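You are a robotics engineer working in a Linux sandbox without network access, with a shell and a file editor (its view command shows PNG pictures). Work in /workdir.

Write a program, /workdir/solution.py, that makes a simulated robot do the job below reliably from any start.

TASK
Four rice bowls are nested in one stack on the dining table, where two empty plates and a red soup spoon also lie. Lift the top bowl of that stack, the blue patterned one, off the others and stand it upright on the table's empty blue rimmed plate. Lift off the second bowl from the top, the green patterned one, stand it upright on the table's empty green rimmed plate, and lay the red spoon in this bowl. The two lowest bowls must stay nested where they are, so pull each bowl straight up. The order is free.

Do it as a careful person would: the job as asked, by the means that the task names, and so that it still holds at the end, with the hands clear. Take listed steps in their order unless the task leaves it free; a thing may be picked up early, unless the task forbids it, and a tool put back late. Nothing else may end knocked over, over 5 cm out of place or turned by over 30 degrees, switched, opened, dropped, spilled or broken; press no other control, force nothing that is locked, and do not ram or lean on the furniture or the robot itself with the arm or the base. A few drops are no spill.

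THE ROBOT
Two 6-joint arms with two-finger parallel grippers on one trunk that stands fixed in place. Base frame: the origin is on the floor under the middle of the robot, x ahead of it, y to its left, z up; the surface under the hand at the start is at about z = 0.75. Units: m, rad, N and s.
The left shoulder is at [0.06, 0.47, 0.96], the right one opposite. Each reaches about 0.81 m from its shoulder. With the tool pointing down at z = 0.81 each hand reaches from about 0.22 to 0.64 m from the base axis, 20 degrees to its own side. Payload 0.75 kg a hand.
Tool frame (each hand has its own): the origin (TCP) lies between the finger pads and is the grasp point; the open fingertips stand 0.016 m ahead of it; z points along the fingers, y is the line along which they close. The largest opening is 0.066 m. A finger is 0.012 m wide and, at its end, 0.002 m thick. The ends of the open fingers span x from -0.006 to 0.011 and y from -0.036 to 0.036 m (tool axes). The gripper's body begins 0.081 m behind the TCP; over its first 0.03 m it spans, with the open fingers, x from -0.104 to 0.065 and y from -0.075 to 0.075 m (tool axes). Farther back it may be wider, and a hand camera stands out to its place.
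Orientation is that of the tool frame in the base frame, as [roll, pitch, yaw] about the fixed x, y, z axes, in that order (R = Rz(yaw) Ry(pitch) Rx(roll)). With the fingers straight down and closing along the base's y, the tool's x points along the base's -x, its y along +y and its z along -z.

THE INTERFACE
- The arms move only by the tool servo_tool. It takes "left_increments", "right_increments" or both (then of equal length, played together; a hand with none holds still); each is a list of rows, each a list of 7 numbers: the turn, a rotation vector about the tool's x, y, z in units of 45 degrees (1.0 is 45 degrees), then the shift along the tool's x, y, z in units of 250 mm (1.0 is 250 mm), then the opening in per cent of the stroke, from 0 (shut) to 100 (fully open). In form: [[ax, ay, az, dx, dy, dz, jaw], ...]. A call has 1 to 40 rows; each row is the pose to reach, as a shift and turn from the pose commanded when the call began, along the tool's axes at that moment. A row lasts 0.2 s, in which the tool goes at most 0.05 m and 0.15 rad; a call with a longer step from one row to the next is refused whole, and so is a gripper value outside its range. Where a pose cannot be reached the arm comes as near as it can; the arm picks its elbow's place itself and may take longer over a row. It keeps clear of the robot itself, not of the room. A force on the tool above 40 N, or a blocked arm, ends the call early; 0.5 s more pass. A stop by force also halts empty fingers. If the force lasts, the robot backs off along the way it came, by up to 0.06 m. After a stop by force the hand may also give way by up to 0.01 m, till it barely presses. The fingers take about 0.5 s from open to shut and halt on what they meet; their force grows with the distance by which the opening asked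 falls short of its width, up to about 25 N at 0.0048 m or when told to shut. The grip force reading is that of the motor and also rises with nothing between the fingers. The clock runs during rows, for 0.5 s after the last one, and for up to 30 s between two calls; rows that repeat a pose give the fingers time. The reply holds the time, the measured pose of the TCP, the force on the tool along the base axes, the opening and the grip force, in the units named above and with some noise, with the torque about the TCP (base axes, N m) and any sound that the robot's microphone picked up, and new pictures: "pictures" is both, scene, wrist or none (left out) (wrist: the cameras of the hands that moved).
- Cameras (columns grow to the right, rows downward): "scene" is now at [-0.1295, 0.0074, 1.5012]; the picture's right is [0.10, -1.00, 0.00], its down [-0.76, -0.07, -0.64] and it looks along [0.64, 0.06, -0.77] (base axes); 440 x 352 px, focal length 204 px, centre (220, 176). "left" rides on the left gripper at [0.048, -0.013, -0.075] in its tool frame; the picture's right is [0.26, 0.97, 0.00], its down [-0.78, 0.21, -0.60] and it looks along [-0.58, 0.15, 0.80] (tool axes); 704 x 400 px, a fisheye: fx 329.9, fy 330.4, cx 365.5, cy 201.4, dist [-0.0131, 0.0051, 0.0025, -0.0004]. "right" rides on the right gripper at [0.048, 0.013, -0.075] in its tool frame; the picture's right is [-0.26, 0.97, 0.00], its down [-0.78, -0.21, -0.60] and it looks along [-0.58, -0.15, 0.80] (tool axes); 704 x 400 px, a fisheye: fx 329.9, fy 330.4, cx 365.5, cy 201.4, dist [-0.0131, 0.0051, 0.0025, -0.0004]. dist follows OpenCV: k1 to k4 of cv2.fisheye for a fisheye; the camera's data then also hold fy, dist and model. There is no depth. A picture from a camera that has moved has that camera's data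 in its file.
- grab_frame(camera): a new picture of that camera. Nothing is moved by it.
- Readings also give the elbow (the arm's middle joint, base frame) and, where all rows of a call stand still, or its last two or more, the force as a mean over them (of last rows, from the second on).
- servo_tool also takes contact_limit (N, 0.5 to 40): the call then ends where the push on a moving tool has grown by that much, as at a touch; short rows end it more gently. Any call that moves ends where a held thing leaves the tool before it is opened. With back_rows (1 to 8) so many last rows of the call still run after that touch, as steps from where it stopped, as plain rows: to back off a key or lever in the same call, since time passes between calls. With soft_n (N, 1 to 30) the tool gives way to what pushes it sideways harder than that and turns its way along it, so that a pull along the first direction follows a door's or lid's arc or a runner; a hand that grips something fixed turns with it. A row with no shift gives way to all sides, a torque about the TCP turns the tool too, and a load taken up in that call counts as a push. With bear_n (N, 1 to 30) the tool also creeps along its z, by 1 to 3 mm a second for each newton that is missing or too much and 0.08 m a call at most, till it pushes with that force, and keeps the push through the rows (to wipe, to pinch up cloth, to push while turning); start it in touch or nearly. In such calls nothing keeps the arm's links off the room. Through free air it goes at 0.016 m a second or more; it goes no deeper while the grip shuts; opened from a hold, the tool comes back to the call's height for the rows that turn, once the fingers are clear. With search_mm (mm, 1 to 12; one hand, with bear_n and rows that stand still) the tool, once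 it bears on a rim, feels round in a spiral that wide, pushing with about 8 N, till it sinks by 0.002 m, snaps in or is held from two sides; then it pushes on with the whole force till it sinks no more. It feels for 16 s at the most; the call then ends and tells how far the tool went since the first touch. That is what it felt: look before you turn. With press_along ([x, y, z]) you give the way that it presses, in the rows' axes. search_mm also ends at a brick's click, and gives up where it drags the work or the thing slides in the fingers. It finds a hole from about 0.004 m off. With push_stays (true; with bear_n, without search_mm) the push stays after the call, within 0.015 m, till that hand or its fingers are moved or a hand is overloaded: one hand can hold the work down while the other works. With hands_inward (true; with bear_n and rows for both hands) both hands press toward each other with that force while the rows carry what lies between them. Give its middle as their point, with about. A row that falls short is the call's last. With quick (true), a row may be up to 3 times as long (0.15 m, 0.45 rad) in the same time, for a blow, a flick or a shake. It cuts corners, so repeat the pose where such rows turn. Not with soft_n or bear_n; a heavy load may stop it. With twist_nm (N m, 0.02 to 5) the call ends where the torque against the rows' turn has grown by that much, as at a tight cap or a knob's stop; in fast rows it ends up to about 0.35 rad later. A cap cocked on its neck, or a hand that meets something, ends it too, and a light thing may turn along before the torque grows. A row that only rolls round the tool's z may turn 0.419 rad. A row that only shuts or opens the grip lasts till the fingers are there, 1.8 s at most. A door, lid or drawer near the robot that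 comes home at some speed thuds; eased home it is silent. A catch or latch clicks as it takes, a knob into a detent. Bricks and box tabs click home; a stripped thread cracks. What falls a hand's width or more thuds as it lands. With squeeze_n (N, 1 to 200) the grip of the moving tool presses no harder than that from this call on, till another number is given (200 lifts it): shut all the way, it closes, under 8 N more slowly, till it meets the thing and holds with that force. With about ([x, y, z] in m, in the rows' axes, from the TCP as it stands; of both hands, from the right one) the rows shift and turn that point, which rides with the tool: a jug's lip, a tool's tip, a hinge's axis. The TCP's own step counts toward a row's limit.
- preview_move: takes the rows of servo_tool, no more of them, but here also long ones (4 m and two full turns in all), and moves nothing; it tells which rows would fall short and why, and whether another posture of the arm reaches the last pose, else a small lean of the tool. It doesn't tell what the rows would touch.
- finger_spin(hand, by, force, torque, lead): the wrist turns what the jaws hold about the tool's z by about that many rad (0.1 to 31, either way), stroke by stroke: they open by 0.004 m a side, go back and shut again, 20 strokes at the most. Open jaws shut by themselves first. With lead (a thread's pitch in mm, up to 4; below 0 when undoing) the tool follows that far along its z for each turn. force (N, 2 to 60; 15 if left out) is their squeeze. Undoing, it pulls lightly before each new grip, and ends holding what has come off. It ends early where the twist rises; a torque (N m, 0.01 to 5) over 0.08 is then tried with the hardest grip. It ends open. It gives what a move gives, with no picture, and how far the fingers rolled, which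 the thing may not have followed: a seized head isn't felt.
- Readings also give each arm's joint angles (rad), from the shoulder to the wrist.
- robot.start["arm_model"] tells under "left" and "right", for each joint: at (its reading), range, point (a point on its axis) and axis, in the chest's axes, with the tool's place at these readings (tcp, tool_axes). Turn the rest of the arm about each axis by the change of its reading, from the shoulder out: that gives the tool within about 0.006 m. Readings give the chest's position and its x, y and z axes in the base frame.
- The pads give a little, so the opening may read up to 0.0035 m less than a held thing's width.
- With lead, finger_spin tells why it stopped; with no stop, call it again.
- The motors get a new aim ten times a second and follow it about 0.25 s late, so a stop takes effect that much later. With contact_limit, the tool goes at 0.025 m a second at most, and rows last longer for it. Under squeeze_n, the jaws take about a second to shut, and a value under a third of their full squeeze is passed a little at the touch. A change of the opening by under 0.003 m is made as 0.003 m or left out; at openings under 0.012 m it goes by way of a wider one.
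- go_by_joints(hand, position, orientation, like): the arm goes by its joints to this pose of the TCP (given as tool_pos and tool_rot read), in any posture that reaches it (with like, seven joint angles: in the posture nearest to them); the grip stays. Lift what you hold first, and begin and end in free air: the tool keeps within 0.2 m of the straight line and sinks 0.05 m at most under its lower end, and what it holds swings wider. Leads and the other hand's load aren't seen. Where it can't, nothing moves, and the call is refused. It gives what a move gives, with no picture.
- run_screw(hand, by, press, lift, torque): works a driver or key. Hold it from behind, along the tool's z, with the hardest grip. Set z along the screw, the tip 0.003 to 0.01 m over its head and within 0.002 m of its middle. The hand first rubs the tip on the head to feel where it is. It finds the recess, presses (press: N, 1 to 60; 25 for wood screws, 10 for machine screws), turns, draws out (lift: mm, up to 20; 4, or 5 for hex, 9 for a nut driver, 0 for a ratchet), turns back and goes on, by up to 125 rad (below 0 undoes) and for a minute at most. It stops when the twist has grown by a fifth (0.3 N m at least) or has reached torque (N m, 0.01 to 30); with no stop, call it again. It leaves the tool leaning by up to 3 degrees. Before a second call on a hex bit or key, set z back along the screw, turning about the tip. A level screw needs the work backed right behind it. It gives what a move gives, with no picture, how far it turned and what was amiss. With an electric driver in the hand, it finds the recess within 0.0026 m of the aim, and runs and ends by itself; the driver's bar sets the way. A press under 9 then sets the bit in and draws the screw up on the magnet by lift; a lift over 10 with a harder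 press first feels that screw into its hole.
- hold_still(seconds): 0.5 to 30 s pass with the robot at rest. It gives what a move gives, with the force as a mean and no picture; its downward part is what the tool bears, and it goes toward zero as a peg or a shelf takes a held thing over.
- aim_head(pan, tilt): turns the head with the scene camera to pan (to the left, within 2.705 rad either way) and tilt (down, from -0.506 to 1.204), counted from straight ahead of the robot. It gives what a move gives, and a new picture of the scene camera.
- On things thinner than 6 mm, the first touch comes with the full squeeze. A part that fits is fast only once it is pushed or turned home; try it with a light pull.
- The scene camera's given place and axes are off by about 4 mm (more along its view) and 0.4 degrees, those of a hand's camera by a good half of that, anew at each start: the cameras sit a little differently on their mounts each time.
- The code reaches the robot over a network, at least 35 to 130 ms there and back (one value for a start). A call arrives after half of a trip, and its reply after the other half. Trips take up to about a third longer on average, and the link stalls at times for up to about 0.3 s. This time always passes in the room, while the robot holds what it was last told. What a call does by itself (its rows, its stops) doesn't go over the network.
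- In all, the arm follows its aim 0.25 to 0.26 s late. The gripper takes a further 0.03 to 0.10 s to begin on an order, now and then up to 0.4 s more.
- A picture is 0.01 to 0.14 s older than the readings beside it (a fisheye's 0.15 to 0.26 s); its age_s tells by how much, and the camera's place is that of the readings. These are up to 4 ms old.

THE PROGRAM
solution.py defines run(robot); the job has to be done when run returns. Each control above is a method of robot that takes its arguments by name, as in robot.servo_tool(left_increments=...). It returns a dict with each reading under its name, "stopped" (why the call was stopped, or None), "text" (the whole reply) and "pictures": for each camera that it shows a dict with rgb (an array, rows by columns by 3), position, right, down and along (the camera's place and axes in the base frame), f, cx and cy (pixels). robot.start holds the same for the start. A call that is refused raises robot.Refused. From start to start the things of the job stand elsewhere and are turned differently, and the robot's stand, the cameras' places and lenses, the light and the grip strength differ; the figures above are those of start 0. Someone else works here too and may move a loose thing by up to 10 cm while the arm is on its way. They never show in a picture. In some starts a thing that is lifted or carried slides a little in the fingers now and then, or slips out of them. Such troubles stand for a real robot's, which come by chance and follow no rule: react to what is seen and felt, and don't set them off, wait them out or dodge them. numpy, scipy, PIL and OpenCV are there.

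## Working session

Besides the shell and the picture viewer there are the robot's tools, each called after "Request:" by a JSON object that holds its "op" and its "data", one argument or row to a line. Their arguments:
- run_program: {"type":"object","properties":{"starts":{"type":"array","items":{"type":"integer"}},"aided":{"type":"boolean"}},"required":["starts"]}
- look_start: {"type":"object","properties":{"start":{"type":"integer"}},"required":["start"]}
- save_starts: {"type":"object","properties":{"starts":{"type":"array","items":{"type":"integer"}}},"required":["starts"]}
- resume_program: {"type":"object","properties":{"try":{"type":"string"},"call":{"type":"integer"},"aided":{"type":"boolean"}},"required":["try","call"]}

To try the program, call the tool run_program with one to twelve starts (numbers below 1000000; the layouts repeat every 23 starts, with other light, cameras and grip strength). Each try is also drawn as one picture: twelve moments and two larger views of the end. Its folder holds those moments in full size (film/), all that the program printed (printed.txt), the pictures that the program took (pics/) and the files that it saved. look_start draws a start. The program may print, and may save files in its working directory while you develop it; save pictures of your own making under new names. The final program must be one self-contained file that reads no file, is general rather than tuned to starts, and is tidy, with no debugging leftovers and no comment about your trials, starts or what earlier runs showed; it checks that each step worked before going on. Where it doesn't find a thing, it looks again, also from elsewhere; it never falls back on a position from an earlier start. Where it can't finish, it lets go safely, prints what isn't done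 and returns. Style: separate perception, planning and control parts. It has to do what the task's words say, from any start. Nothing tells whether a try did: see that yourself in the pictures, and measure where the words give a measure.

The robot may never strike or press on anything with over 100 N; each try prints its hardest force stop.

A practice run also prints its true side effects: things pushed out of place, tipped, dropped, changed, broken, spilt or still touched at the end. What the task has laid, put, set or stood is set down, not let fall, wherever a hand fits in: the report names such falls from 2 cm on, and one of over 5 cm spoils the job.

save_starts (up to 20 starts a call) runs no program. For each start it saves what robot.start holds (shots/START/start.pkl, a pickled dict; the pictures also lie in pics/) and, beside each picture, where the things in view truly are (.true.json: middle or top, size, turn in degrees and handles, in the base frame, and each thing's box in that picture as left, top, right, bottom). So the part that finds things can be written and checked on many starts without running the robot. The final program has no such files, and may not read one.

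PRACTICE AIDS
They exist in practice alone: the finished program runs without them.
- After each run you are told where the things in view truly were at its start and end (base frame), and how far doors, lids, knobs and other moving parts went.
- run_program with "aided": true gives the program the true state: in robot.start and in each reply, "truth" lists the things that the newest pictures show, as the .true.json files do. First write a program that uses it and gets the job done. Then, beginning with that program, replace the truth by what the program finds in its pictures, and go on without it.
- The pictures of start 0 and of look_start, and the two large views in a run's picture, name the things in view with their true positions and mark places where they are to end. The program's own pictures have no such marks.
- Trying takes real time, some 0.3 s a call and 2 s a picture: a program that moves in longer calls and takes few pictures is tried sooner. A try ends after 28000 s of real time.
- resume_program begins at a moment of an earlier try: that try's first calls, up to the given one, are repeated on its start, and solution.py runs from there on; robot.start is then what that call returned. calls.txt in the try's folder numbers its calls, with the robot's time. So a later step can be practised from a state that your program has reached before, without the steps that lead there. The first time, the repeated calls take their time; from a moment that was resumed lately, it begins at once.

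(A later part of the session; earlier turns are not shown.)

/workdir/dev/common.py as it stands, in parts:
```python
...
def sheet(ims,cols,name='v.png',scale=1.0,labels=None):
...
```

View /workdir/dev/v.png

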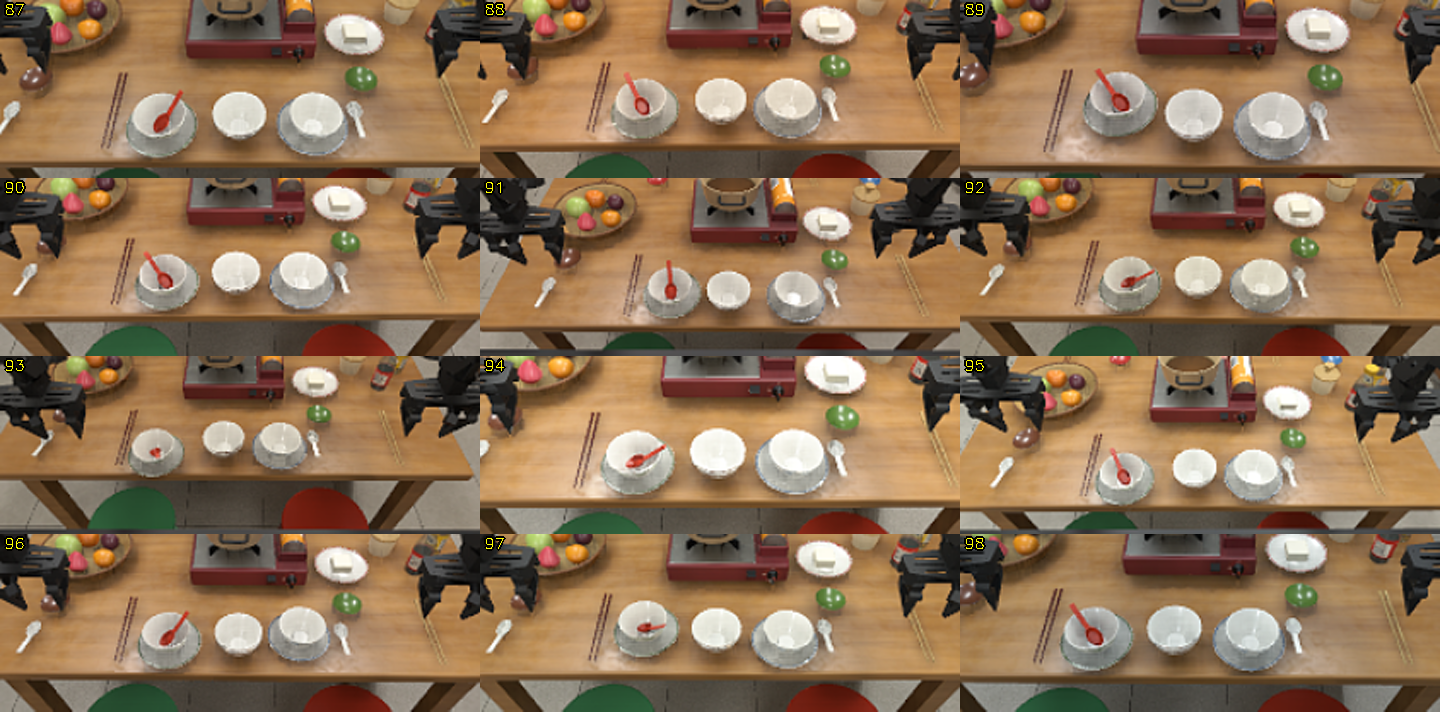

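Request:
{"op": "run_program", "data": {
  "starts": [99,100,101,102,103,104,105,106,107,108,109],
  "aided": false
}}

```text
start 99: the program ran to its end; ended at 249 s after 176 calls; force stops 0; side effects: none; picture: runs/045_start99/film.png
truly, at the start (base frame, m): blue flower rice bowl middle [0.42, 0.01, 0.81], turned 90.0 degrees; blue rimmed side plate middle [0.415, -0.155, 0.761], turned 90.0 degrees; green flower rice bowl middle [0.42, 0.01, 0.789], turned 90.0 degrees; green rimmed side plate middle [0.407, 0.175, 0.761], turned 98.0 degrees; melamine soup spoon middle [0.559, -0.027, 0.763], turned -103.0 degrees; red blessing rice bowl middle [0.42, 0.01, 0.8], turned 90.0 degrees; brown blessing rice bowl middle [0.42, 0.01, 0.779], turned 90.0 degrees; red lacquer chopstick middle [0.47, 0.296, 0.753], turned -180.0 degrees; red lacquer chopstick middle [0.47, 0.31, 0.753], turned -180.0 degrees; china soup spoon middle [0.428, -0.26, 0.763], turned -180.0 degrees; gas can lock lever middle [0.607, -0.082, 0.803], slid to 0.0 (shut 0.0, open 0.025); cassette stove knob middle [0.609, -0.14, 0.79], turned to 0.0 degrees (shut 0.0, open 160.0); green sauce dish middle [0.55, -0.29, 0.76], turned 90.0 degrees
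truly, at the end (base frame, m): blue flower rice bowl middle [0.414, -0.156, 0.784], turned 89.0 degrees; blue rimmed side plate middle [0.415, -0.155, 0.761], turned 90.0 degrees; green flower rice bowl middle [0.406, 0.177, 0.784], turned 89.0 degrees; green rimmed side plate middle [0.407, 0.175, 0.761], turned 98.0 degrees; melamine soup spoon middle [0.385, 0.16, 0.796], turned -142.0 degrees; red blessing rice bowl middle [0.406, 0.009, 0.789], turned 90.0 degrees; brown blessing rice bowl middle [0.406, 0.009, 0.779], turned 90.0 degrees; china soup spoon middle [0.428, -0.26, 0.763], turned -180.0 degrees; red lacquer chopstick middle [0.47, 0.31, 0.753], turned -180.0 degrees; red lacquer chopstick middle [0.47, 0.296, 0.753], turned -180.0 degrees; bamboo chopstick middle [0.47, -0.49, 0.753], turned -180.0 degrees; bamboo chopstick middle [0.47, -0.504, 0.753], turned -180.0 degrees; china soup spoon middle [0.428, 0.54, 0.763], turned -180.0 degrees; green sauce dish middle [0.55, -0.29, 0.76], turned 90.0 degrees; brown sauce dish middle [0.55, 0.51, 0.76], turned 90.0 degrees; cassette stove knob middle [0.609, -0.14, 0.79], turned to 0.0 degrees (shut 0.0, open 160.0)
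truly, parts that move: gas can lock lever slides from 0 (shut) to 25 (open) mm: 0 at the start, 0 to 0 on the way, 0 at the end; cassette stove knob turns from 0 (shut) to 160 (open) degrees: 0 at the start, 0 to 0 on the way, 0 at the end
Note: from the top the bowls are blue, red, green, brown; the red one is lifted aside and then nested in the lowest one.
Trouble: the spoon has moved in the fingers; its way into the bowl is planned anew.

start 100: the program ran to its end; ended at 247 s after 172 calls; force stops 0; side effects: none; picture: runs/045_start100/film.png
truly, at the start (base frame, m): blue flower rice bowl middle [0.42, 0.01, 0.81], turned 89.0 degrees; blue rimmed side plate middle [0.434, -0.142, 0.761], turned -91.0 degrees; green flower rice bowl middle [0.42, 0.01, 0.789], turned 90.0 degrees; green rimmed side plate middle [0.415, 0.18, 0.761], turned 90.0 degrees; melamine soup spoon middle [0.534, 0.084, 0.763], turned -102.0 degrees; red blessing rice bowl middle [0.42, 0.01, 0.8], turned 90.0 degrees; brown blessing rice bowl middle [0.42, 0.01, 0.779], turned 90.0 degrees; china soup spoon middle [0.428, -0.26, 0.763], turned -180.0 degrees; gas can lock lever middle [0.607, -0.082, 0.803], slid to 0.0 (shut 0.0, open 0.025); cassette stove knob middle [0.609, -0.14, 0.79], turned to 0.0 degrees (shut 0.0, open 160.0); green sauce dish middle [0.55, -0.29, 0.76], turned 90.0 degrees; red lacquer chopstick middle [0.47, 0.296, 0.753], turned -180.0 degrees; red lacquer chopstick middle [0.47, 0.31, 0.753], turned -180.0 degrees; stove gas cartridge middle [0.755, -0.142, 0.855], turned -90.0 degrees; bamboo chopstick middle [0.47, -0.49, 0.753], turned -180.0 degrees
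truly, at the end (base frame, m): blue flower rice bowl middle [0.434, -0.14, 0.784], turned 89.0 degrees; blue rimmed side plate middle [0.434, -0.142, 0.761], turned -91.0 degrees; green flower rice bowl middle [0.414, 0.181, 0.784], turned 89.0 degrees; green rimmed side plate middle [0.415, 0.18, 0.761], turned 90.0 degrees; melamine soup spoon middle [0.412, 0.154, 0.795], turned -90.0 degrees; red blessing rice bowl middle [0.416, 0.008, 0.789], turned 89.0 degrees; brown blessing rice bowl middle [0.416, 0.008, 0.779], turned 89.0 degrees; china soup spoon middle [0.428, -0.26, 0.763], turned -180.0 degrees; red lacquer chopstick middle [0.47, 0.31, 0.753], turned -180.0 degrees; red lacquer chopstick middle [0.47, 0.296, 0.753], turned -180.0 degrees; bamboo chopstick middle [0.47, -0.49, 0.753], turned -180.0 degrees; bamboo chopstick middle [0.47, -0.504, 0.753], turned -180.0 degrees; china soup spoon middle [0.428, 0.54, 0.763], turned -180.0 degrees; green sauce dish middle [0.55, -0.29, 0.76], turned 90.0 degrees; brown sauce dish middle [0.55, 0.51, 0.76], turned 90.0 degrees; cassette stove knob middle [0.609, -0.14, 0.79], turned to 0.0 degrees (shut 0.0, open 160.0)
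truly, parts that move: gas can lock lever slides from 0 (shut) to 25 (open) mm: 0 at the start, 0 to 0 on the way, 0 at the end; cassette stove knob turns from 0 (shut) to 160 (open) degrees: 0 at the start, 0 to 0 on the way, 0 at the end
Note: from the top the bowls are blue, red, green, brown; the red one is lifted aside and then nested in the lowest one.
Trouble: the left hand lost its hold; the spoon is looked for again.

start 101: the program ran to its end; ended at 268 s after 174 calls; force stops 0; side effects: none; picture: runs/045_start101/film.png
truly, at the start (base frame, m): blue flower rice bowl middle [0.42, 0.06, 0.81], turned 90.0 degrees; blue rimmed side plate middle [0.415, -0.105, 0.761], turned 90.0 degrees; green flower rice bowl middle [0.42, 0.06, 0.789], turned 90.0 degrees; green rimmed side plate middle [0.415, 0.23, 0.761], turned 90.0 degrees; melamine soup spoon middle [0.534, 0.048, 0.763], turned -114.0 degrees; red blessing rice bowl middle [0.42, 0.06, 0.8], turned 90.0 degrees; brown blessing rice bowl middle [0.42, 0.06, 0.779], turned 90.0 degrees; china soup spoon middle [0.428, -0.21, 0.763], turned -180.0 degrees; red lacquer chopstick middle [0.47, 0.346, 0.753], turned -180.0 degrees; red lacquer chopstick middle [0.47, 0.36, 0.753], turned -180.0 degrees; gas can lock lever middle [0.607, -0.032, 0.803], slid to 0.0 (shut 0.0, open 0.025); cassette stove knob middle [0.609, -0.09, 0.79], turned to 0.0 degrees (shut 0.0, open 160.0); green sauce dish middle [0.55, -0.24, 0.76], turned 90.0 degrees
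truly, at the end (base frame, m): blue flower rice bowl middle [0.414, -0.107, 0.784], turned 90.0 degrees; blue rimmed side plate middle [0.415, -0.105, 0.761], turned 90.0 degrees; green flower rice bowl middle [0.414, 0.23, 0.784], turned 90.0 degrees; green rimmed side plate middle [0.415, 0.23, 0.761], turned 90.0 degrees; melamine soup spoon middle [0.394, 0.215, 0.795], turned -144.0 degrees; red blessing rice bowl middle [0.417, 0.058, 0.789], turned 91.0 degrees; brown blessing rice bowl middle [0.417, 0.058, 0.779], turned 91.0 degrees; red lacquer chopstick middle [0.47, 0.346, 0.753], turned -180.0 degrees; red lacquer chopstick middle [0.47, 0.36, 0.753], turned -180.0 degrees; bamboo chopstick middle [0.47, -0.44, 0.753], turned -180.0 degrees; bamboo chopstick middle [0.47, -0.454, 0.753], turned -180.0 degrees; china soup spoon middle [0.428, -0.21, 0.763], turned -180.0 degrees; green sauce dish middle [0.55, -0.24, 0.76], turned 90.0 degrees; china soup spoon middle [0.428, 0.59, 0.763], turned -180.0 degrees; brown sauce dish middle [0.55, 0.56, 0.76], turned 90.0 degrees; soy sauce cap middle [0.7, -0.47, 0.905], turned 110.0 degrees
truly, parts that move: gas can lock lever slides from 0 (shut) to 25 (open) mm: 0 at the start, 0 to 0 on the way, 0 at the end; cassette stove knob turns from 0 (shut) to 160 (open) degrees: 0 at the start, 0 to 0 on the way, 0 at the end
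Note: from the top the bowls are blue, red, green, brown; the red one is lifted aside and then nested in the lowest one.
Trouble: the left hand lost its hold; the spoon is looked for again.
Trouble: the spoon has moved in the fingers; its way into the bowl is planned anew.

start 102: the program ran to its end; ended at 271 s after 182 calls; force stops 0; side effects: none; picture: runs/045_start102/film.png
truly, at the start (base frame, m): blue flower rice bowl middle [0.42, 0.06, 0.81], turned 89.0 degrees; blue rimmed side plate middle [0.415, -0.105, 0.761], turned 90.0 degrees; green flower rice bowl middle [0.42, 0.06, 0.789], turned 90.0 degrees; green rimmed side plate middle [0.405, 0.226, 0.761], turned 78.0 degrees; melamine soup spoon middle [0.539, 0.241, 0.763], turned 93.0 degrees; red blessing rice bowl middle [0.42, 0.06, 0.8], turned 90.0 degrees; brown blessing rice bowl middle [0.42, 0.06, 0.779], turned 90.0 degrees; china soup spoon middle [0.428, -0.21, 0.763], turned -180.0 degrees; gas can lock lever middle [0.607, -0.032, 0.803], slid to 0.0 (shut 0.0, open 0.025); cassette stove knob middle [0.609, -0.09, 0.79], turned to 0.0 degrees (shut 0.0, open 160.0); green sauce dish middle [0.55, -0.24, 0.76], turned 90.0 degrees; red lacquer chopstick middle [0.47, 0.346, 0.753], turned -180.0 degrees; red lacquer chopstick middle [0.47, 0.36, 0.753], turned -180.0 degrees; stove gas cartridge middle [0.755, -0.092, 0.855], turned -90.0 degrees; clay hot pot middle [0.75, 0.07, 0.89], turned 180.0 degrees
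truly, at the end (base frame, m): blue flower rice bowl middle [0.415, -0.107, 0.784], turned 90.0 degrees; blue rimmed side plate middle [0.415, -0.105, 0.761], turned 90.0 degrees; green flower rice bowl middle [0.404, 0.229, 0.784], turned 90.0 degrees; green rimmed side plate middle [0.405, 0.226, 0.761], turned 78.0 degrees; melamine soup spoon middle [0.378, 0.226, 0.796], turned -171.0 degrees; red blessing rice bowl middle [0.416, 0.059, 0.789], turned 90.0 degrees; brown blessing rice bowl middle [0.416, 0.059, 0.779], turned 90.0 degrees; red lacquer chopstick middle [0.47, 0.346, 0.753], turned -180.0 degrees; red lacquer chopstick middle [0.47, 0.36, 0.753], turned -180.0 degrees; bamboo chopstick middle [0.47, -0.44, 0.753], turned -180.0 degrees; bamboo chopstick middle [0.47, -0.454, 0.753], turned -180.0 degrees; china soup spoon middle [0.428, -0.21, 0.763], turned -180.0 degrees; green sauce dish middle [0.55, -0.24, 0.76], turned 90.0 degrees; china soup spoon middle [0.428, 0.59, 0.763], turned -180.0 degrees; brown sauce dish middle [0.55, 0.56, 0.76], turned 90.0 degrees; soy sauce cap middle [0.7, -0.47, 0.905], turned 110.0 degrees
truly, parts that move: gas can lock lever slides from 0 (shut) to 25 (open) mm: 0 at the start, 0 to 0 on the way, 0 at the end; cassette stove knob turns from 0 (shut) to 160 (open) degrees: 0 at the start, 0 to 0 on the way, 0 at the end
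Note: from the top the bowls are blue, red, green, brown; the red one is lifted aside and then nested in the lowest one.
Trouble: the left hand lost its hold; the spoon is looked for again.

start 103: the program ran to its end; ended at 241 s after 159 calls; force stops 0; side effects: none; picture: runs/045_start103/film.png
truly, at the start (base frame, m): blue flower rice bowl middle [0.37, 0.01, 0.81], turned 90.0 degrees; blue rimmed side plate middle [0.365, -0.155, 0.761], turned 90.0 degrees; green flower rice bowl middle [0.37, 0.01, 0.789], turned 90.0 degrees; green rimmed side plate middle [0.365, 0.18, 0.761], turned 90.0 degrees; melamine soup spoon middle [0.512, 0.08, 0.763], turned 75.0 degrees; red blessing rice bowl middle [0.37, 0.01, 0.8], turned 90.0 degrees; brown blessing rice bowl middle [0.37, 0.01, 0.779], turned 90.0 degrees; red lacquer chopstick middle [0.42, 0.296, 0.753], turned -180.0 degrees; red lacquer chopstick middle [0.42, 0.31, 0.753], turned -180.0 degrees; china soup spoon middle [0.378, -0.26, 0.763], turned -180.0 degrees; gas can lock lever middle [0.557, -0.082, 0.803], slid to 0.0 (shut 0.0, open 0.025); cassette stove knob middle [0.559, -0.14, 0.79], turned to 0.0 degrees (shut 0.0, open 160.0); clay hot pot middle [0.7, 0.02, 0.89], turned -180.0 degrees; brown sauce dish middle [0.5, 0.51, 0.76], turned 90.0 degrees; china soup spoon middle [0.378, 0.54, 0.763], turned -180.0 degrees; green sauce dish middle [0.5, -0.29, 0.76], turned 90.0 degrees
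truly, at the end (base frame, m): blue flower rice bowl middle [0.363, -0.156, 0.784], turned 89.0 degrees; blue rimmed side plate middle [0.365, -0.155, 0.761], turned 90.0 degrees; green flower rice bowl middle [0.367, 0.182, 0.784], turned 89.0 degrees; green rimmed side plate middle [0.365, 0.18, 0.761], turned 90.0 degrees; melamine soup spoon middle [0.387, 0.205, 0.797], turned 56.0 degrees; red blessing rice bowl middle [0.368, 0.005, 0.789], turned 89.0 degrees; brown blessing rice bowl middle [0.368, 0.005, 0.779], turned 89.0 degrees; china soup spoon middle [0.378, -0.26, 0.763], turned -180.0 degrees; red lacquer chopstick middle [0.42, 0.31, 0.753], turned -180.0 degrees; red lacquer chopstick middle [0.42, 0.296, 0.753], turned -180.0 degrees; bamboo chopstick middle [0.42, -0.49, 0.753], turned -180.0 degrees; bamboo chopstick middle [0.42, -0.504, 0.753], turned -180.0 degrees; green sauce dish middle [0.5, -0.29, 0.76], turned 90.0 degrees; china soup spoon middle [0.378, 0.54, 0.763], turned -180.0 degrees; brown sauce dish middle [0.5, 0.51, 0.76], turned 90.0 degrees; soy sauce cap middle [0.65, -0.52, 0.905], turned 110.0 degrees
truly, parts that move: gas can lock lever slides from 0 (shut) to 25 (open) mm: 0 at the start, 0 to 0 on the way, 0 at the end; cassette stove knob turns from 0 (shut) to 160 (open) degrees: 0 at the start, 0 to 0 on the way, 0 at the end
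Note: from the top the bowls are blue, red, green, brown; the red one is lifted aside and then nested in the lowest one.
Trouble: the spoon has moved in the fingers; its way into the bowl is planned anew.

start 104: the program ran to its end; ended at 292 s after 197 calls; force stops 0; side effects: none; picture: runs/045_start104/film.png
truly, at the start (base frame, m): blue flower rice bowl middle [0.42, 0.01, 0.81], turned 90.0 degrees; blue rimmed side plate middle [0.499, -0.142, 0.761], turned 2.0 degrees; green flower rice bowl middle [0.42, 0.01, 0.789], turned 90.0 degrees; green rimmed side plate middle [0.415, 0.18, 0.761], turned 90.0 degrees; melamine soup spoon middle [0.596, 0.201, 0.763], turned -27.0 degrees; red blessing rice bowl middle [0.42, 0.01, 0.8], turned 90.0 degrees; brown blessing rice bowl middle [0.42, 0.01, 0.779], turned 90.0 degrees; red lacquer chopstick middle [0.47, 0.296, 0.753], turned -180.0 degrees; red lacquer chopstick middle [0.47, 0.31, 0.753], turned -180.0 degrees; china soup spoon middle [0.428, -0.26, 0.763], turned -180.0 degrees; gas can lock lever middle [0.607, -0.082, 0.803], slid to 0.0 (shut 0.0, open 0.025); cassette stove knob middle [0.609, -0.14, 0.79], turned to 0.0 degrees (shut 0.0, open 160.0); green sauce dish middle [0.55, -0.29, 0.76], turned 90.0 degrees; clay hot pot middle [0.75, 0.02, 0.89], turned 180.0 degrees; china soup spoon middle [0.428, 0.54, 0.763], turned -180.0 degrees; brown sauce dish middle [0.55, 0.51, 0.76], turned 90.0 degrees
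truly, at the end (base frame, m): blue flower rice bowl middle [0.498, -0.145, 0.784], turned 90.0 degrees; blue rimmed side plate middle [0.499, -0.141, 0.761], turned 2.0 degrees; green flower rice bowl middle [0.415, 0.179, 0.784], turned 89.0 degrees; green rimmed side plate middle [0.415, 0.18, 0.761], turned 90.0 degrees; melamine soup spoon middle [0.437, 0.165, 0.796], turned -32.0 degrees; red blessing rice bowl middle [0.411, 0.005, 0.789], turned 90.0 degrees; brown blessing rice bowl middle [0.411, 0.005, 0.779], turned 90.0 degrees; china soup spoon middle [0.428, -0.26, 0.763], turned -180.0 degrees; red lacquer chopstick middle [0.47, 0.31, 0.753], turned -180.0 degrees; red lacquer chopstick middle [0.47, 0.296, 0.753], turned -180.0 degrees; bamboo chopstick middle [0.47, -0.49, 0.753], turned -180.0 degrees; bamboo chopstick middle [0.47, -0.504, 0.753], turned -180.0 degrees; china soup spoon middle [0.428, 0.54, 0.763], turned -180.0 degrees; green sauce dish middle [0.55, -0.29, 0.76], turned 90.0 degrees; brown sauce dish middle [0.55, 0.51, 0.76], turned 90.0 degrees; cassette stove knob middle [0.609, -0.14, 0.79], turned to 0.0 degrees (shut 0.0, open 160.0)
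truly, parts that move: gas can lock lever slides from 0 (shut) to 25 (open) mm: 0 at the start, 0 to 0 on the way, 0 at the end; cassette stove knob turns from 0 (shut) to 160 (open) degrees: 0 at the start, 0 to 0 on the way, 0 at the end
Note: from the top the bowls are blue, red, green, brown; the red one is lifted aside and then nested in the lowest one.
Trouble: the right hand lost its hold; the bowl is looked for and taken again.

start 105: the program ran to its end; ended at 230 s after 156 calls; force stops 0; side effects: none; picture: runs/045_start105/film.png
truly, at the start (base frame, m): blue flower rice bowl middle [0.47, 0.06, 0.81], turned 90.0 degrees; blue rimmed side plate middle [0.465, -0.105, 0.761], turned 90.0 degrees; green flower rice bowl middle [0.47, 0.06, 0.789], turned 90.0 degrees; green rimmed side plate middle [0.465, 0.23, 0.761], turned 90.0 degrees; melamine soup spoon middle [0.609, 0.121, 0.763], turned 84.0 degrees; red blessing rice bowl middle [0.47, 0.06, 0.8], turned 90.0 degrees; brown blessing rice bowl middle [0.47, 0.06, 0.779], turned 90.0 degrees; china soup spoon middle [0.478, -0.21, 0.763], turned -180.0 degrees; green sauce dish middle [0.6, -0.24, 0.76], turned 90.0 degrees; gas can lock lever middle [0.657, -0.032, 0.803], slid to 0.0 (shut 0.0, open 0.025); cassette stove knob middle [0.659, -0.09, 0.79], turned to 0.0 degrees (shut 0.0, open 160.0); red lacquer chopstick middle [0.52, 0.346, 0.753], turned -180.0 degrees
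truly, at the end (base frame, m): blue flower rice bowl middle [0.465, -0.108, 0.784], turned 90.0 degrees; blue rimmed side plate middle [0.465, -0.105, 0.761], turned 90.0 degrees; green flower rice bowl middle [0.462, 0.232, 0.784], turned 90.0 degrees; green rimmed side plate middle [0.465, 0.23, 0.761], turned 90.0 degrees; melamine soup spoon middle [0.48, 0.251, 0.795], turned 42.0 degrees; red blessing rice bowl middle [0.462, 0.057, 0.789], turned 89.0 degrees; brown blessing rice bowl middle [0.462, 0.057, 0.779], turned 90.0 degrees; red lacquer chopstick middle [0.52, 0.36, 0.753], turned -180.0 degrees; red lacquer chopstick middle [0.52, 0.346, 0.753], turned -180.0 degrees; bamboo chopstick middle [0.52, -0.44, 0.753], turned -180.0 degrees; china soup spoon middle [0.478, -0.21, 0.763], turned -180.0 degrees; bamboo chopstick middle [0.52, -0.454, 0.753], turned -180.0 degrees; china soup spoon middle [0.478, 0.59, 0.763], turned -180.0 degrees; green sauce dish middle [0.6, -0.24, 0.76], turned 90.0 degrees
truly, parts that move: gas can lock lever slides from 0 (shut) to 25 (open) mm: 0 at the start, 0 to 0 on the way, 0 at the end; cassette stove knob turns from 0 (shut) to 160 (open) degrees: 0 at the start, 0 to 0 on the way, 0 at the end
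Note: from the top the bowls are blue, red, green, brown; the red one is lifted aside and then nested in the lowest one.

start 106: the program ran to its end; ended at 225 s after 156 calls; force stops 0; side effects: none; picture: runs/045_start106/film.png
truly, at the start (base frame, m): blue flower rice bowl middle [0.42, 0.06, 0.81], turned 89.0 degrees; blue rimmed side plate middle [0.415, -0.105, 0.761], turned 90.0 degrees; green flower rice bowl middle [0.42, 0.06, 0.789], turned 90.0 degrees; green rimmed side plate middle [0.472, 0.223, 0.761], turned -97.0 degrees; melamine soup spoon middle [0.566, 0.021, 0.763], turned 102.0 degrees; red blessing rice bowl middle [0.42, 0.06, 0.8], turned 90.0 degrees; brown blessing rice bowl middle [0.42, 0.06, 0.779], turned 90.0 degrees; red lacquer chopstick middle [0.47, 0.346, 0.753], turned -180.0 degrees; red lacquer chopstick middle [0.47, 0.36, 0.753], turned -180.0 degrees; china soup spoon middle [0.428, -0.21, 0.763], turned -180.0 degrees; gas can lock lever middle [0.607, -0.032, 0.803], slid to 0.0 (shut 0.0, open 0.025); clay hot pot middle [0.75, 0.07, 0.89], turned 180.0 degrees; cassette stove knob middle [0.609, -0.09, 0.79], turned to 0.0 degrees (shut 0.0, open 160.0); green sauce dish middle [0.55, -0.24, 0.76], turned 90.0 degrees; china soup spoon middle [0.428, 0.59, 0.763], turned -180.0 degrees; brown sauce dish middle [0.55, 0.56, 0.76], turned 90.0 degrees
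truly, at the end (base frame, m): blue flower rice bowl middle [0.414, -0.105, 0.784], turned 90.0 degrees; blue rimmed side plate middle [0.415, -0.105, 0.761], turned 90.0 degrees; green flower rice bowl middle [0.467, 0.22, 0.784], turned 90.0 degrees; green rimmed side plate middle [0.472, 0.223, 0.761], turned -97.0 degrees; melamine soup spoon middle [0.486, 0.239, 0.795], turned 43.0 degrees; red blessing rice bowl middle [0.408, 0.05, 0.789], turned 90.0 degrees; brown blessing rice bowl middle [0.408, 0.05, 0.779], turned 90.0 degrees; red lacquer chopstick middle [0.47, 0.346, 0.753], turned -180.0 degrees; red lacquer chopstick middle [0.47, 0.36, 0.753], turned -180.0 degrees; bamboo chopstick middle [0.47, -0.44, 0.753], turned -180.0 degrees; bamboo chopstick middle [0.47, -0.454, 0.753], turned -180.0 degrees; china soup spoon middle [0.428, -0.21, 0.763], turned -180.0 degrees; green sauce dish middle [0.55, -0.24, 0.76], turned 90.0 degrees; china soup spoon middle [0.428, 0.59, 0.763], turned -180.0 degrees; brown sauce dish middle [0.55, 0.56, 0.76], turned 90.0 degrees; soy sauce cap middle [0.7, -0.47, 0.905], turned 110.0 degrees
truly, parts that move: gas can lock lever slides from 0 (shut) to 25 (open) mm: 0 at the start, 0 to 0 on the way, 0 at the end; cassette stove knob turns from 0 (shut) to 160 (open) degrees: 0 at the start, 0 to 0 on the way, 0 at the end
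Note: from the top the bowls are blue, red, green, brown; the red one is lifted aside and then nested in the lowest one.

start 107: the program ran to its end; ended at 227 s after 156 calls; force stops 0; side effects: none; picture: runs/045_start107/film.png
truly, at the start (base frame, m): blue flower rice bowl middle [0.47, 0.01, 0.81], turned 89.0 degrees; blue rimmed side plate middle [0.465, -0.155, 0.761], turned 90.0 degrees; green flower rice bowl middle [0.47, 0.01, 0.789], turned 90.0 degrees; green rimmed side plate middle [0.465, 0.18, 0.761], turned 90.0 degrees; melamine soup spoon middle [0.63, 0.219, 0.763], turned 23.0 degrees; red blessing rice bowl middle [0.47, 0.01, 0.8], turned 90.0 degrees; brown blessing rice bowl middle [0.47, 0.01, 0.779], turned 90.0 degrees; china soup spoon middle [0.478, -0.26, 0.763], turned -180.0 degrees; gas can lock lever middle [0.657, -0.082, 0.803], slid to 0.0 (shut 0.0, open 0.025); cassette stove knob middle [0.659, -0.14, 0.79], turned to 0.0 degrees (shut 0.0, open 160.0); green sauce dish middle [0.6, -0.29, 0.76], turned 90.0 degrees
truly, at the end (base frame, m): blue flower rice bowl middle [0.464, -0.157, 0.784], turned 90.0 degrees; blue rimmed side plate middle [0.465, -0.155, 0.761], turned 90.0 degrees; green flower rice bowl middle [0.467, 0.183, 0.784], turned 90.0 degrees; green rimmed side plate middle [0.465, 0.18, 0.761], turned 90.0 degrees; melamine soup spoon middle [0.494, 0.187, 0.796], turned 4.0 degrees; red blessing rice bowl middle [0.464, 0.007, 0.789], turned 89.0 degrees; brown blessing rice bowl middle [0.464, 0.008, 0.779], turned 89.0 degrees; china soup spoon middle [0.478, -0.26, 0.763], turned -180.0 degrees; red lacquer chopstick middle [0.52, 0.31, 0.753], turned -180.0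 degrees; red lacquer chopstick middle [0.52, 0.296, 0.753], turned -180.0 degrees; bamboo chopstick middle [0.52, -0.49, 0.753], turned -180.0 degrees; bamboo chopstick middle [0.52, -0.504, 0.753], turned -180.0 degrees; china soup spoon middle [0.478, 0.54, 0.763], turned -180.0 degrees; green sauce dish middle [0.6, -0.29, 0.76], turned 90.0 degrees; brown sauce dish middle [0.6, 0.51, 0.76], turned 90.0 degrees
truly, parts that move: gas can lock lever slides from 0 (shut) to 25 (open) mm: 0 at the start, 0 to 0 on the way, 0 at the end; cassette stove knob turns from 0 (shut) to 160 (open) degrees: 0 at the start, 0 to 0 on the way, 0 at the end
Note: from the top the bowls are blue, red, green, brown; the red one is lifted aside and then nested in the lowest one.

start 108: the program ran to its end; ended at 269 s after 179 calls; force stops 0; side effects: none; picture: runs/045_start108/film.png
truly, at the start (base frame, m): blue flower rice bowl middle [0.42, 0.01, 0.81], turned 89.0 degrees; blue rimmed side plate middle [0.415, -0.155, 0.761], turned 90.0 degrees; green flower rice bowl middle [0.42, 0.01, 0.789], turned 90.0 degrees; green rimmed side plate middle [0.415, 0.18, 0.761], turned 90.0 degrees; melamine soup spoon middle [0.53, 0.082, 0.763], turned -81.0 degrees; red blessing rice bowl middle [0.42, 0.01, 0.8], turned 90.0 degrees; brown blessing rice bowl middle [0.42, 0.01, 0.779], turned 90.0 degrees; china soup spoon middle [0.428, -0.26, 0.763], turned -180.0 degrees; gas can lock lever middle [0.607, -0.082, 0.803], slid to 0.0 (shut 0.0, open 0.025); cassette stove knob middle [0.609, -0.14, 0.79], turned to 0.0 degrees (shut 0.0, open 160.0); green sauce dish middle [0.55, -0.29, 0.76], turned 90.0 degrees; red lacquer chopstick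 middle [0.47, 0.296, 0.753], turned -180.0 degrees; red lacquer chopstick middle [0.47, 0.31, 0.753], turned -180.0 degrees; clay hot pot middle [0.75, 0.02, 0.89], turned 180.0 degrees; stove gas cartridge middle [0.755, -0.142, 0.855], turned -90.0 degrees
truly, at the end (base frame, m): blue flower rice bowl middle [0.415, -0.158, 0.784], turned 89.0 degrees; blue rimmed side plate middle [0.415, -0.155, 0.761], turned 90.0 degrees; green flower rice bowl middle [0.416, 0.18, 0.784], turned 89.0 degrees; green rimmed side plate middle [0.415, 0.18, 0.761], turned 90.0 degrees; melamine soup spoon middle [0.43, 0.156, 0.796], turned -57.0 degrees; red blessing rice bowl middle [0.416, 0.008, 0.789], turned 90.0 degrees; brown blessing rice bowl middle [0.416, 0.008, 0.779], turned 90.0 degrees; china soup spoon middle [0.428, -0.26, 0.763], turned -180.0 degrees; red lacquer chopstick middle [0.47, 0.31, 0.753], turned -180.0 degrees; red lacquer chopstick middle [0.47, 0.296, 0.753], turned -180.0 degrees; bamboo chopstick middle [0.47, -0.49, 0.753], turned -180.0 degrees; bamboo chopstick middle [0.47, -0.504, 0.753], turned -180.0 degrees; china soup spoon middle [0.428, 0.54, 0.763], turned -180.0 degrees; green sauce dish middle [0.55, -0.29, 0.76], turned 90.0 degrees; brown sauce dish middle [0.55, 0.51, 0.76], turned 90.0 degrees; cassette stove knob middle [0.609, -0.14, 0.79], turned to 0.0 degrees (shut 0.0, open 160.0)
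truly, parts that move: gas can lock lever slides from 0 (shut) to 25 (open) mm: 0 at the start, 0 to 0 on the way, 0 at the end; cassette stove knob turns from 0 (shut) to 160 (open) degrees: 0 at the start, 0 to 0 on the way, 0 at the end
Note: from the top the bowls are blue, red, green, brown; the red one is lifted aside and then nested in the lowest one.

start 109: the program ran to its end; ended at 225 s after 156 calls; force stops 0; side effects: none; picture: runs/045_start109/film.png
truly, at the start (base frame, m): blue flower rice bowl middle [0.37, 0.01, 0.81], turned 90.0 degrees; blue rimmed side plate middle [0.365, -0.155, 0.761], turned 90.0 degrees; green flower rice bowl middle [0.37, 0.01, 0.789], turned 90.0 degrees; green rimmed side plate middle [0.365, 0.18, 0.761], turned 90.0 degrees; melamine soup spoon middle [0.497, -0.01, 0.763], turned -58.0 degrees; red blessing rice bowl middle [0.37, 0.01, 0.8], turned 90.0 degrees; brown blessing rice bowl middle [0.37, 0.01, 0.779], turned 90.0 degrees; china soup spoon middle [0.378, -0.26, 0.763], turned -180.0 degrees; gas can lock lever middle [0.557, -0.082, 0.803], slid to 0.0 (shut 0.0, open 0.025); cassette stove knob middle [0.559, -0.14, 0.79], turned to 0.0 degrees (shut 0.0, open 160.0); red lacquer chopstick middle [0.42, 0.296, 0.753], turned -180.0 degrees; red lacquer chopstick middle [0.42, 0.31, 0.753], turned -180.0 degrees; green sauce dish middle [0.5, -0.29, 0.76], turned 90.0 degrees; stove gas cartridge middle [0.705, -0.142, 0.855], turned -90.0 degrees; clay hot pot middle [0.7, 0.02, 0.89], turned 180.0 degrees; cassette stove middle [0.7, -0.02, 0.802], turned -90.0 degrees
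truly, at the end (base frame, m): blue flower rice bowl middle [0.364, -0.156, 0.784], turned 89.0 degrees; blue rimmed side plate middle [0.365, -0.155, 0.761], turned 90.0 degrees; green flower rice bowl middle [0.368, 0.181, 0.784], turned 90.0 degrees; green rimmed side plate middle [0.365, 0.18, 0.761], turned 90.0 degrees; melamine soup spoon middle [0.379, 0.157, 0.796], turned -65.0 degrees; red blessing rice bowl middle [0.362, 0.003, 0.789], turned 89.0 degrees; brown blessing rice bowl middle [0.362, 0.003, 0.779], turned 89.0 degrees; china soup spoon middle [0.378, -0.26, 0.763], turned -180.0 degrees; red lacquer chopstick middle [0.42, 0.31, 0.753], turned -180.0 degrees; red lacquer chopstick middle [0.42, 0.296, 0.753], turned -180.0 degrees; bamboo chopstick middle [0.42, -0.49, 0.753], turned -180.0 degrees; bamboo chopstick middle [0.42, -0.504, 0.753], turned -180.0 degrees; green sauce dish middle [0.5, -0.29, 0.76], turned 90.0 degrees; china soup spoon middle [0.378, 0.54, 0.763], turned -180.0 degrees; brown sauce dish middle [0.5, 0.51, 0.76], turned 90.0 degrees; soy sauce cap middle [0.65, -0.52, 0.905], turned 110.0 degrees
truly, parts that move: gas can lock lever slides from 0 (shut) to 25 (open) mm: 0 at the start, 0 to 0 on the way, 0 at the end; cassette stove knob turns from 0 (shut) to 160 (open) degrees: 0 at the start, 0 to 0 on the way, 0 at the end
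Note: from the top the bowls are blue, red, green, brown; the red one is lifted aside and then nested in the lowest one.
Trouble: the spoon has moved in the fingers; its way into the bowl is planned anew.
```

```bash
cd /workdir && cmp solution.py runs/045_start109/solution.py && cmp solution.py runs/044_start87/solution.py && echo "same file in both runs" && cat runs/04[45]_start*/printed.txt | sort | uniq -c && echo "tries with a lost hold: $(grep -l 'lost its hold' runs/04[45]_start*/printed.txt | wc -l)" && cd dev && python3 - <<'EOF'
from common import *
ims=[];lab=[]
for s in range(99,110):
    f=sorted(glob.glob(f'/workdir/runs/045_start{s}/film/11_*.png'))[0]
    im=cv2.imread(f)[...,::-1]; h,w=im.shape[:2]
    ims.append(im[int(.36*h):int(.62*h),int(.28*w):int(.72*w)]); lab.append(s)
sheet(ims,3,scale=480/ims[0].shape[1],labels=lab)
EOF
```

```text
same file in both runs
     23 Note: from the top the bowls are blue, red, green, brown; the red one is lifted aside and then nested in the lowest one.
      3 Trouble: the left hand lost its hold; the bowl is looked for and taken again.
      4 Trouble: the left hand lost its hold; the spoon is looked for again.
      6 Trouble: the right hand lost its hold; the bowl is looked for and taken again.
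      4 Trouble: the spoon has moved in the fingers; its way into the bowl is planned anew.
tries with a lost hold: 10
```

View /workdir/dev/v.png

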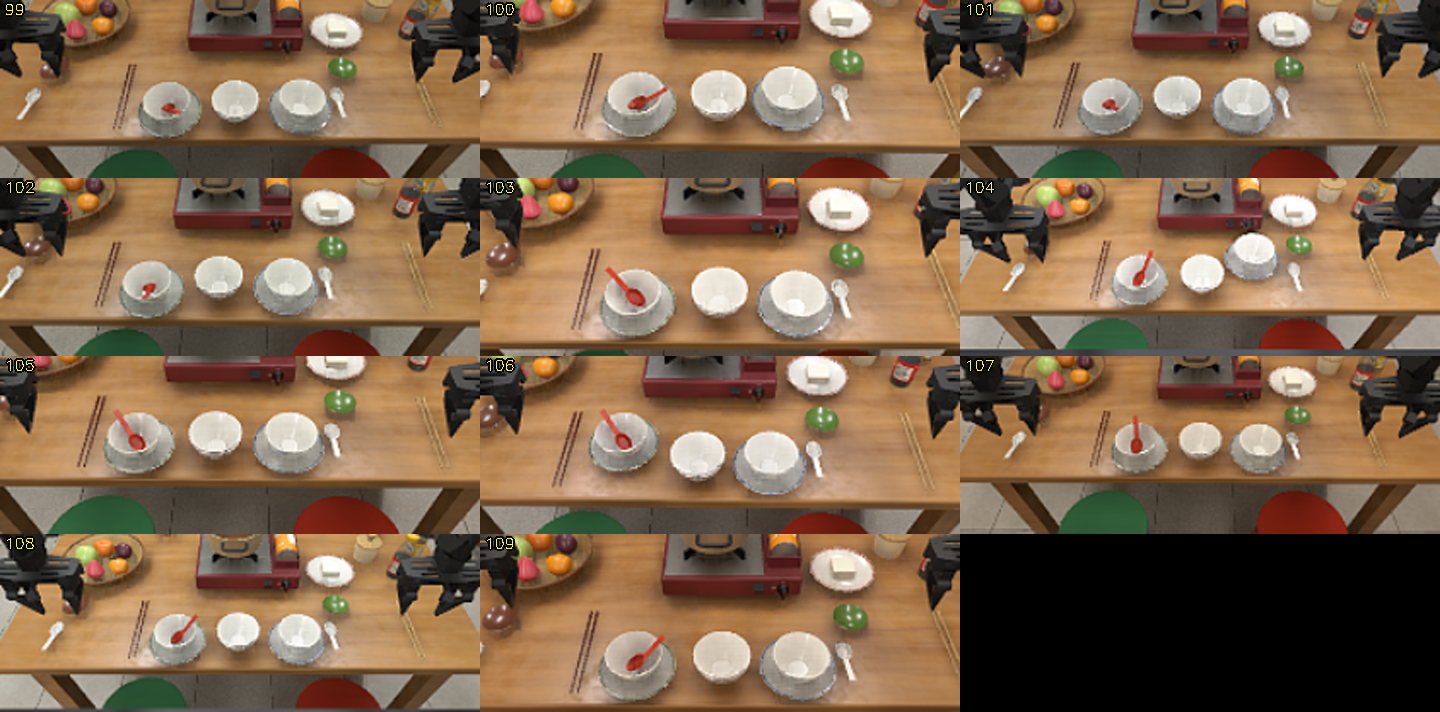

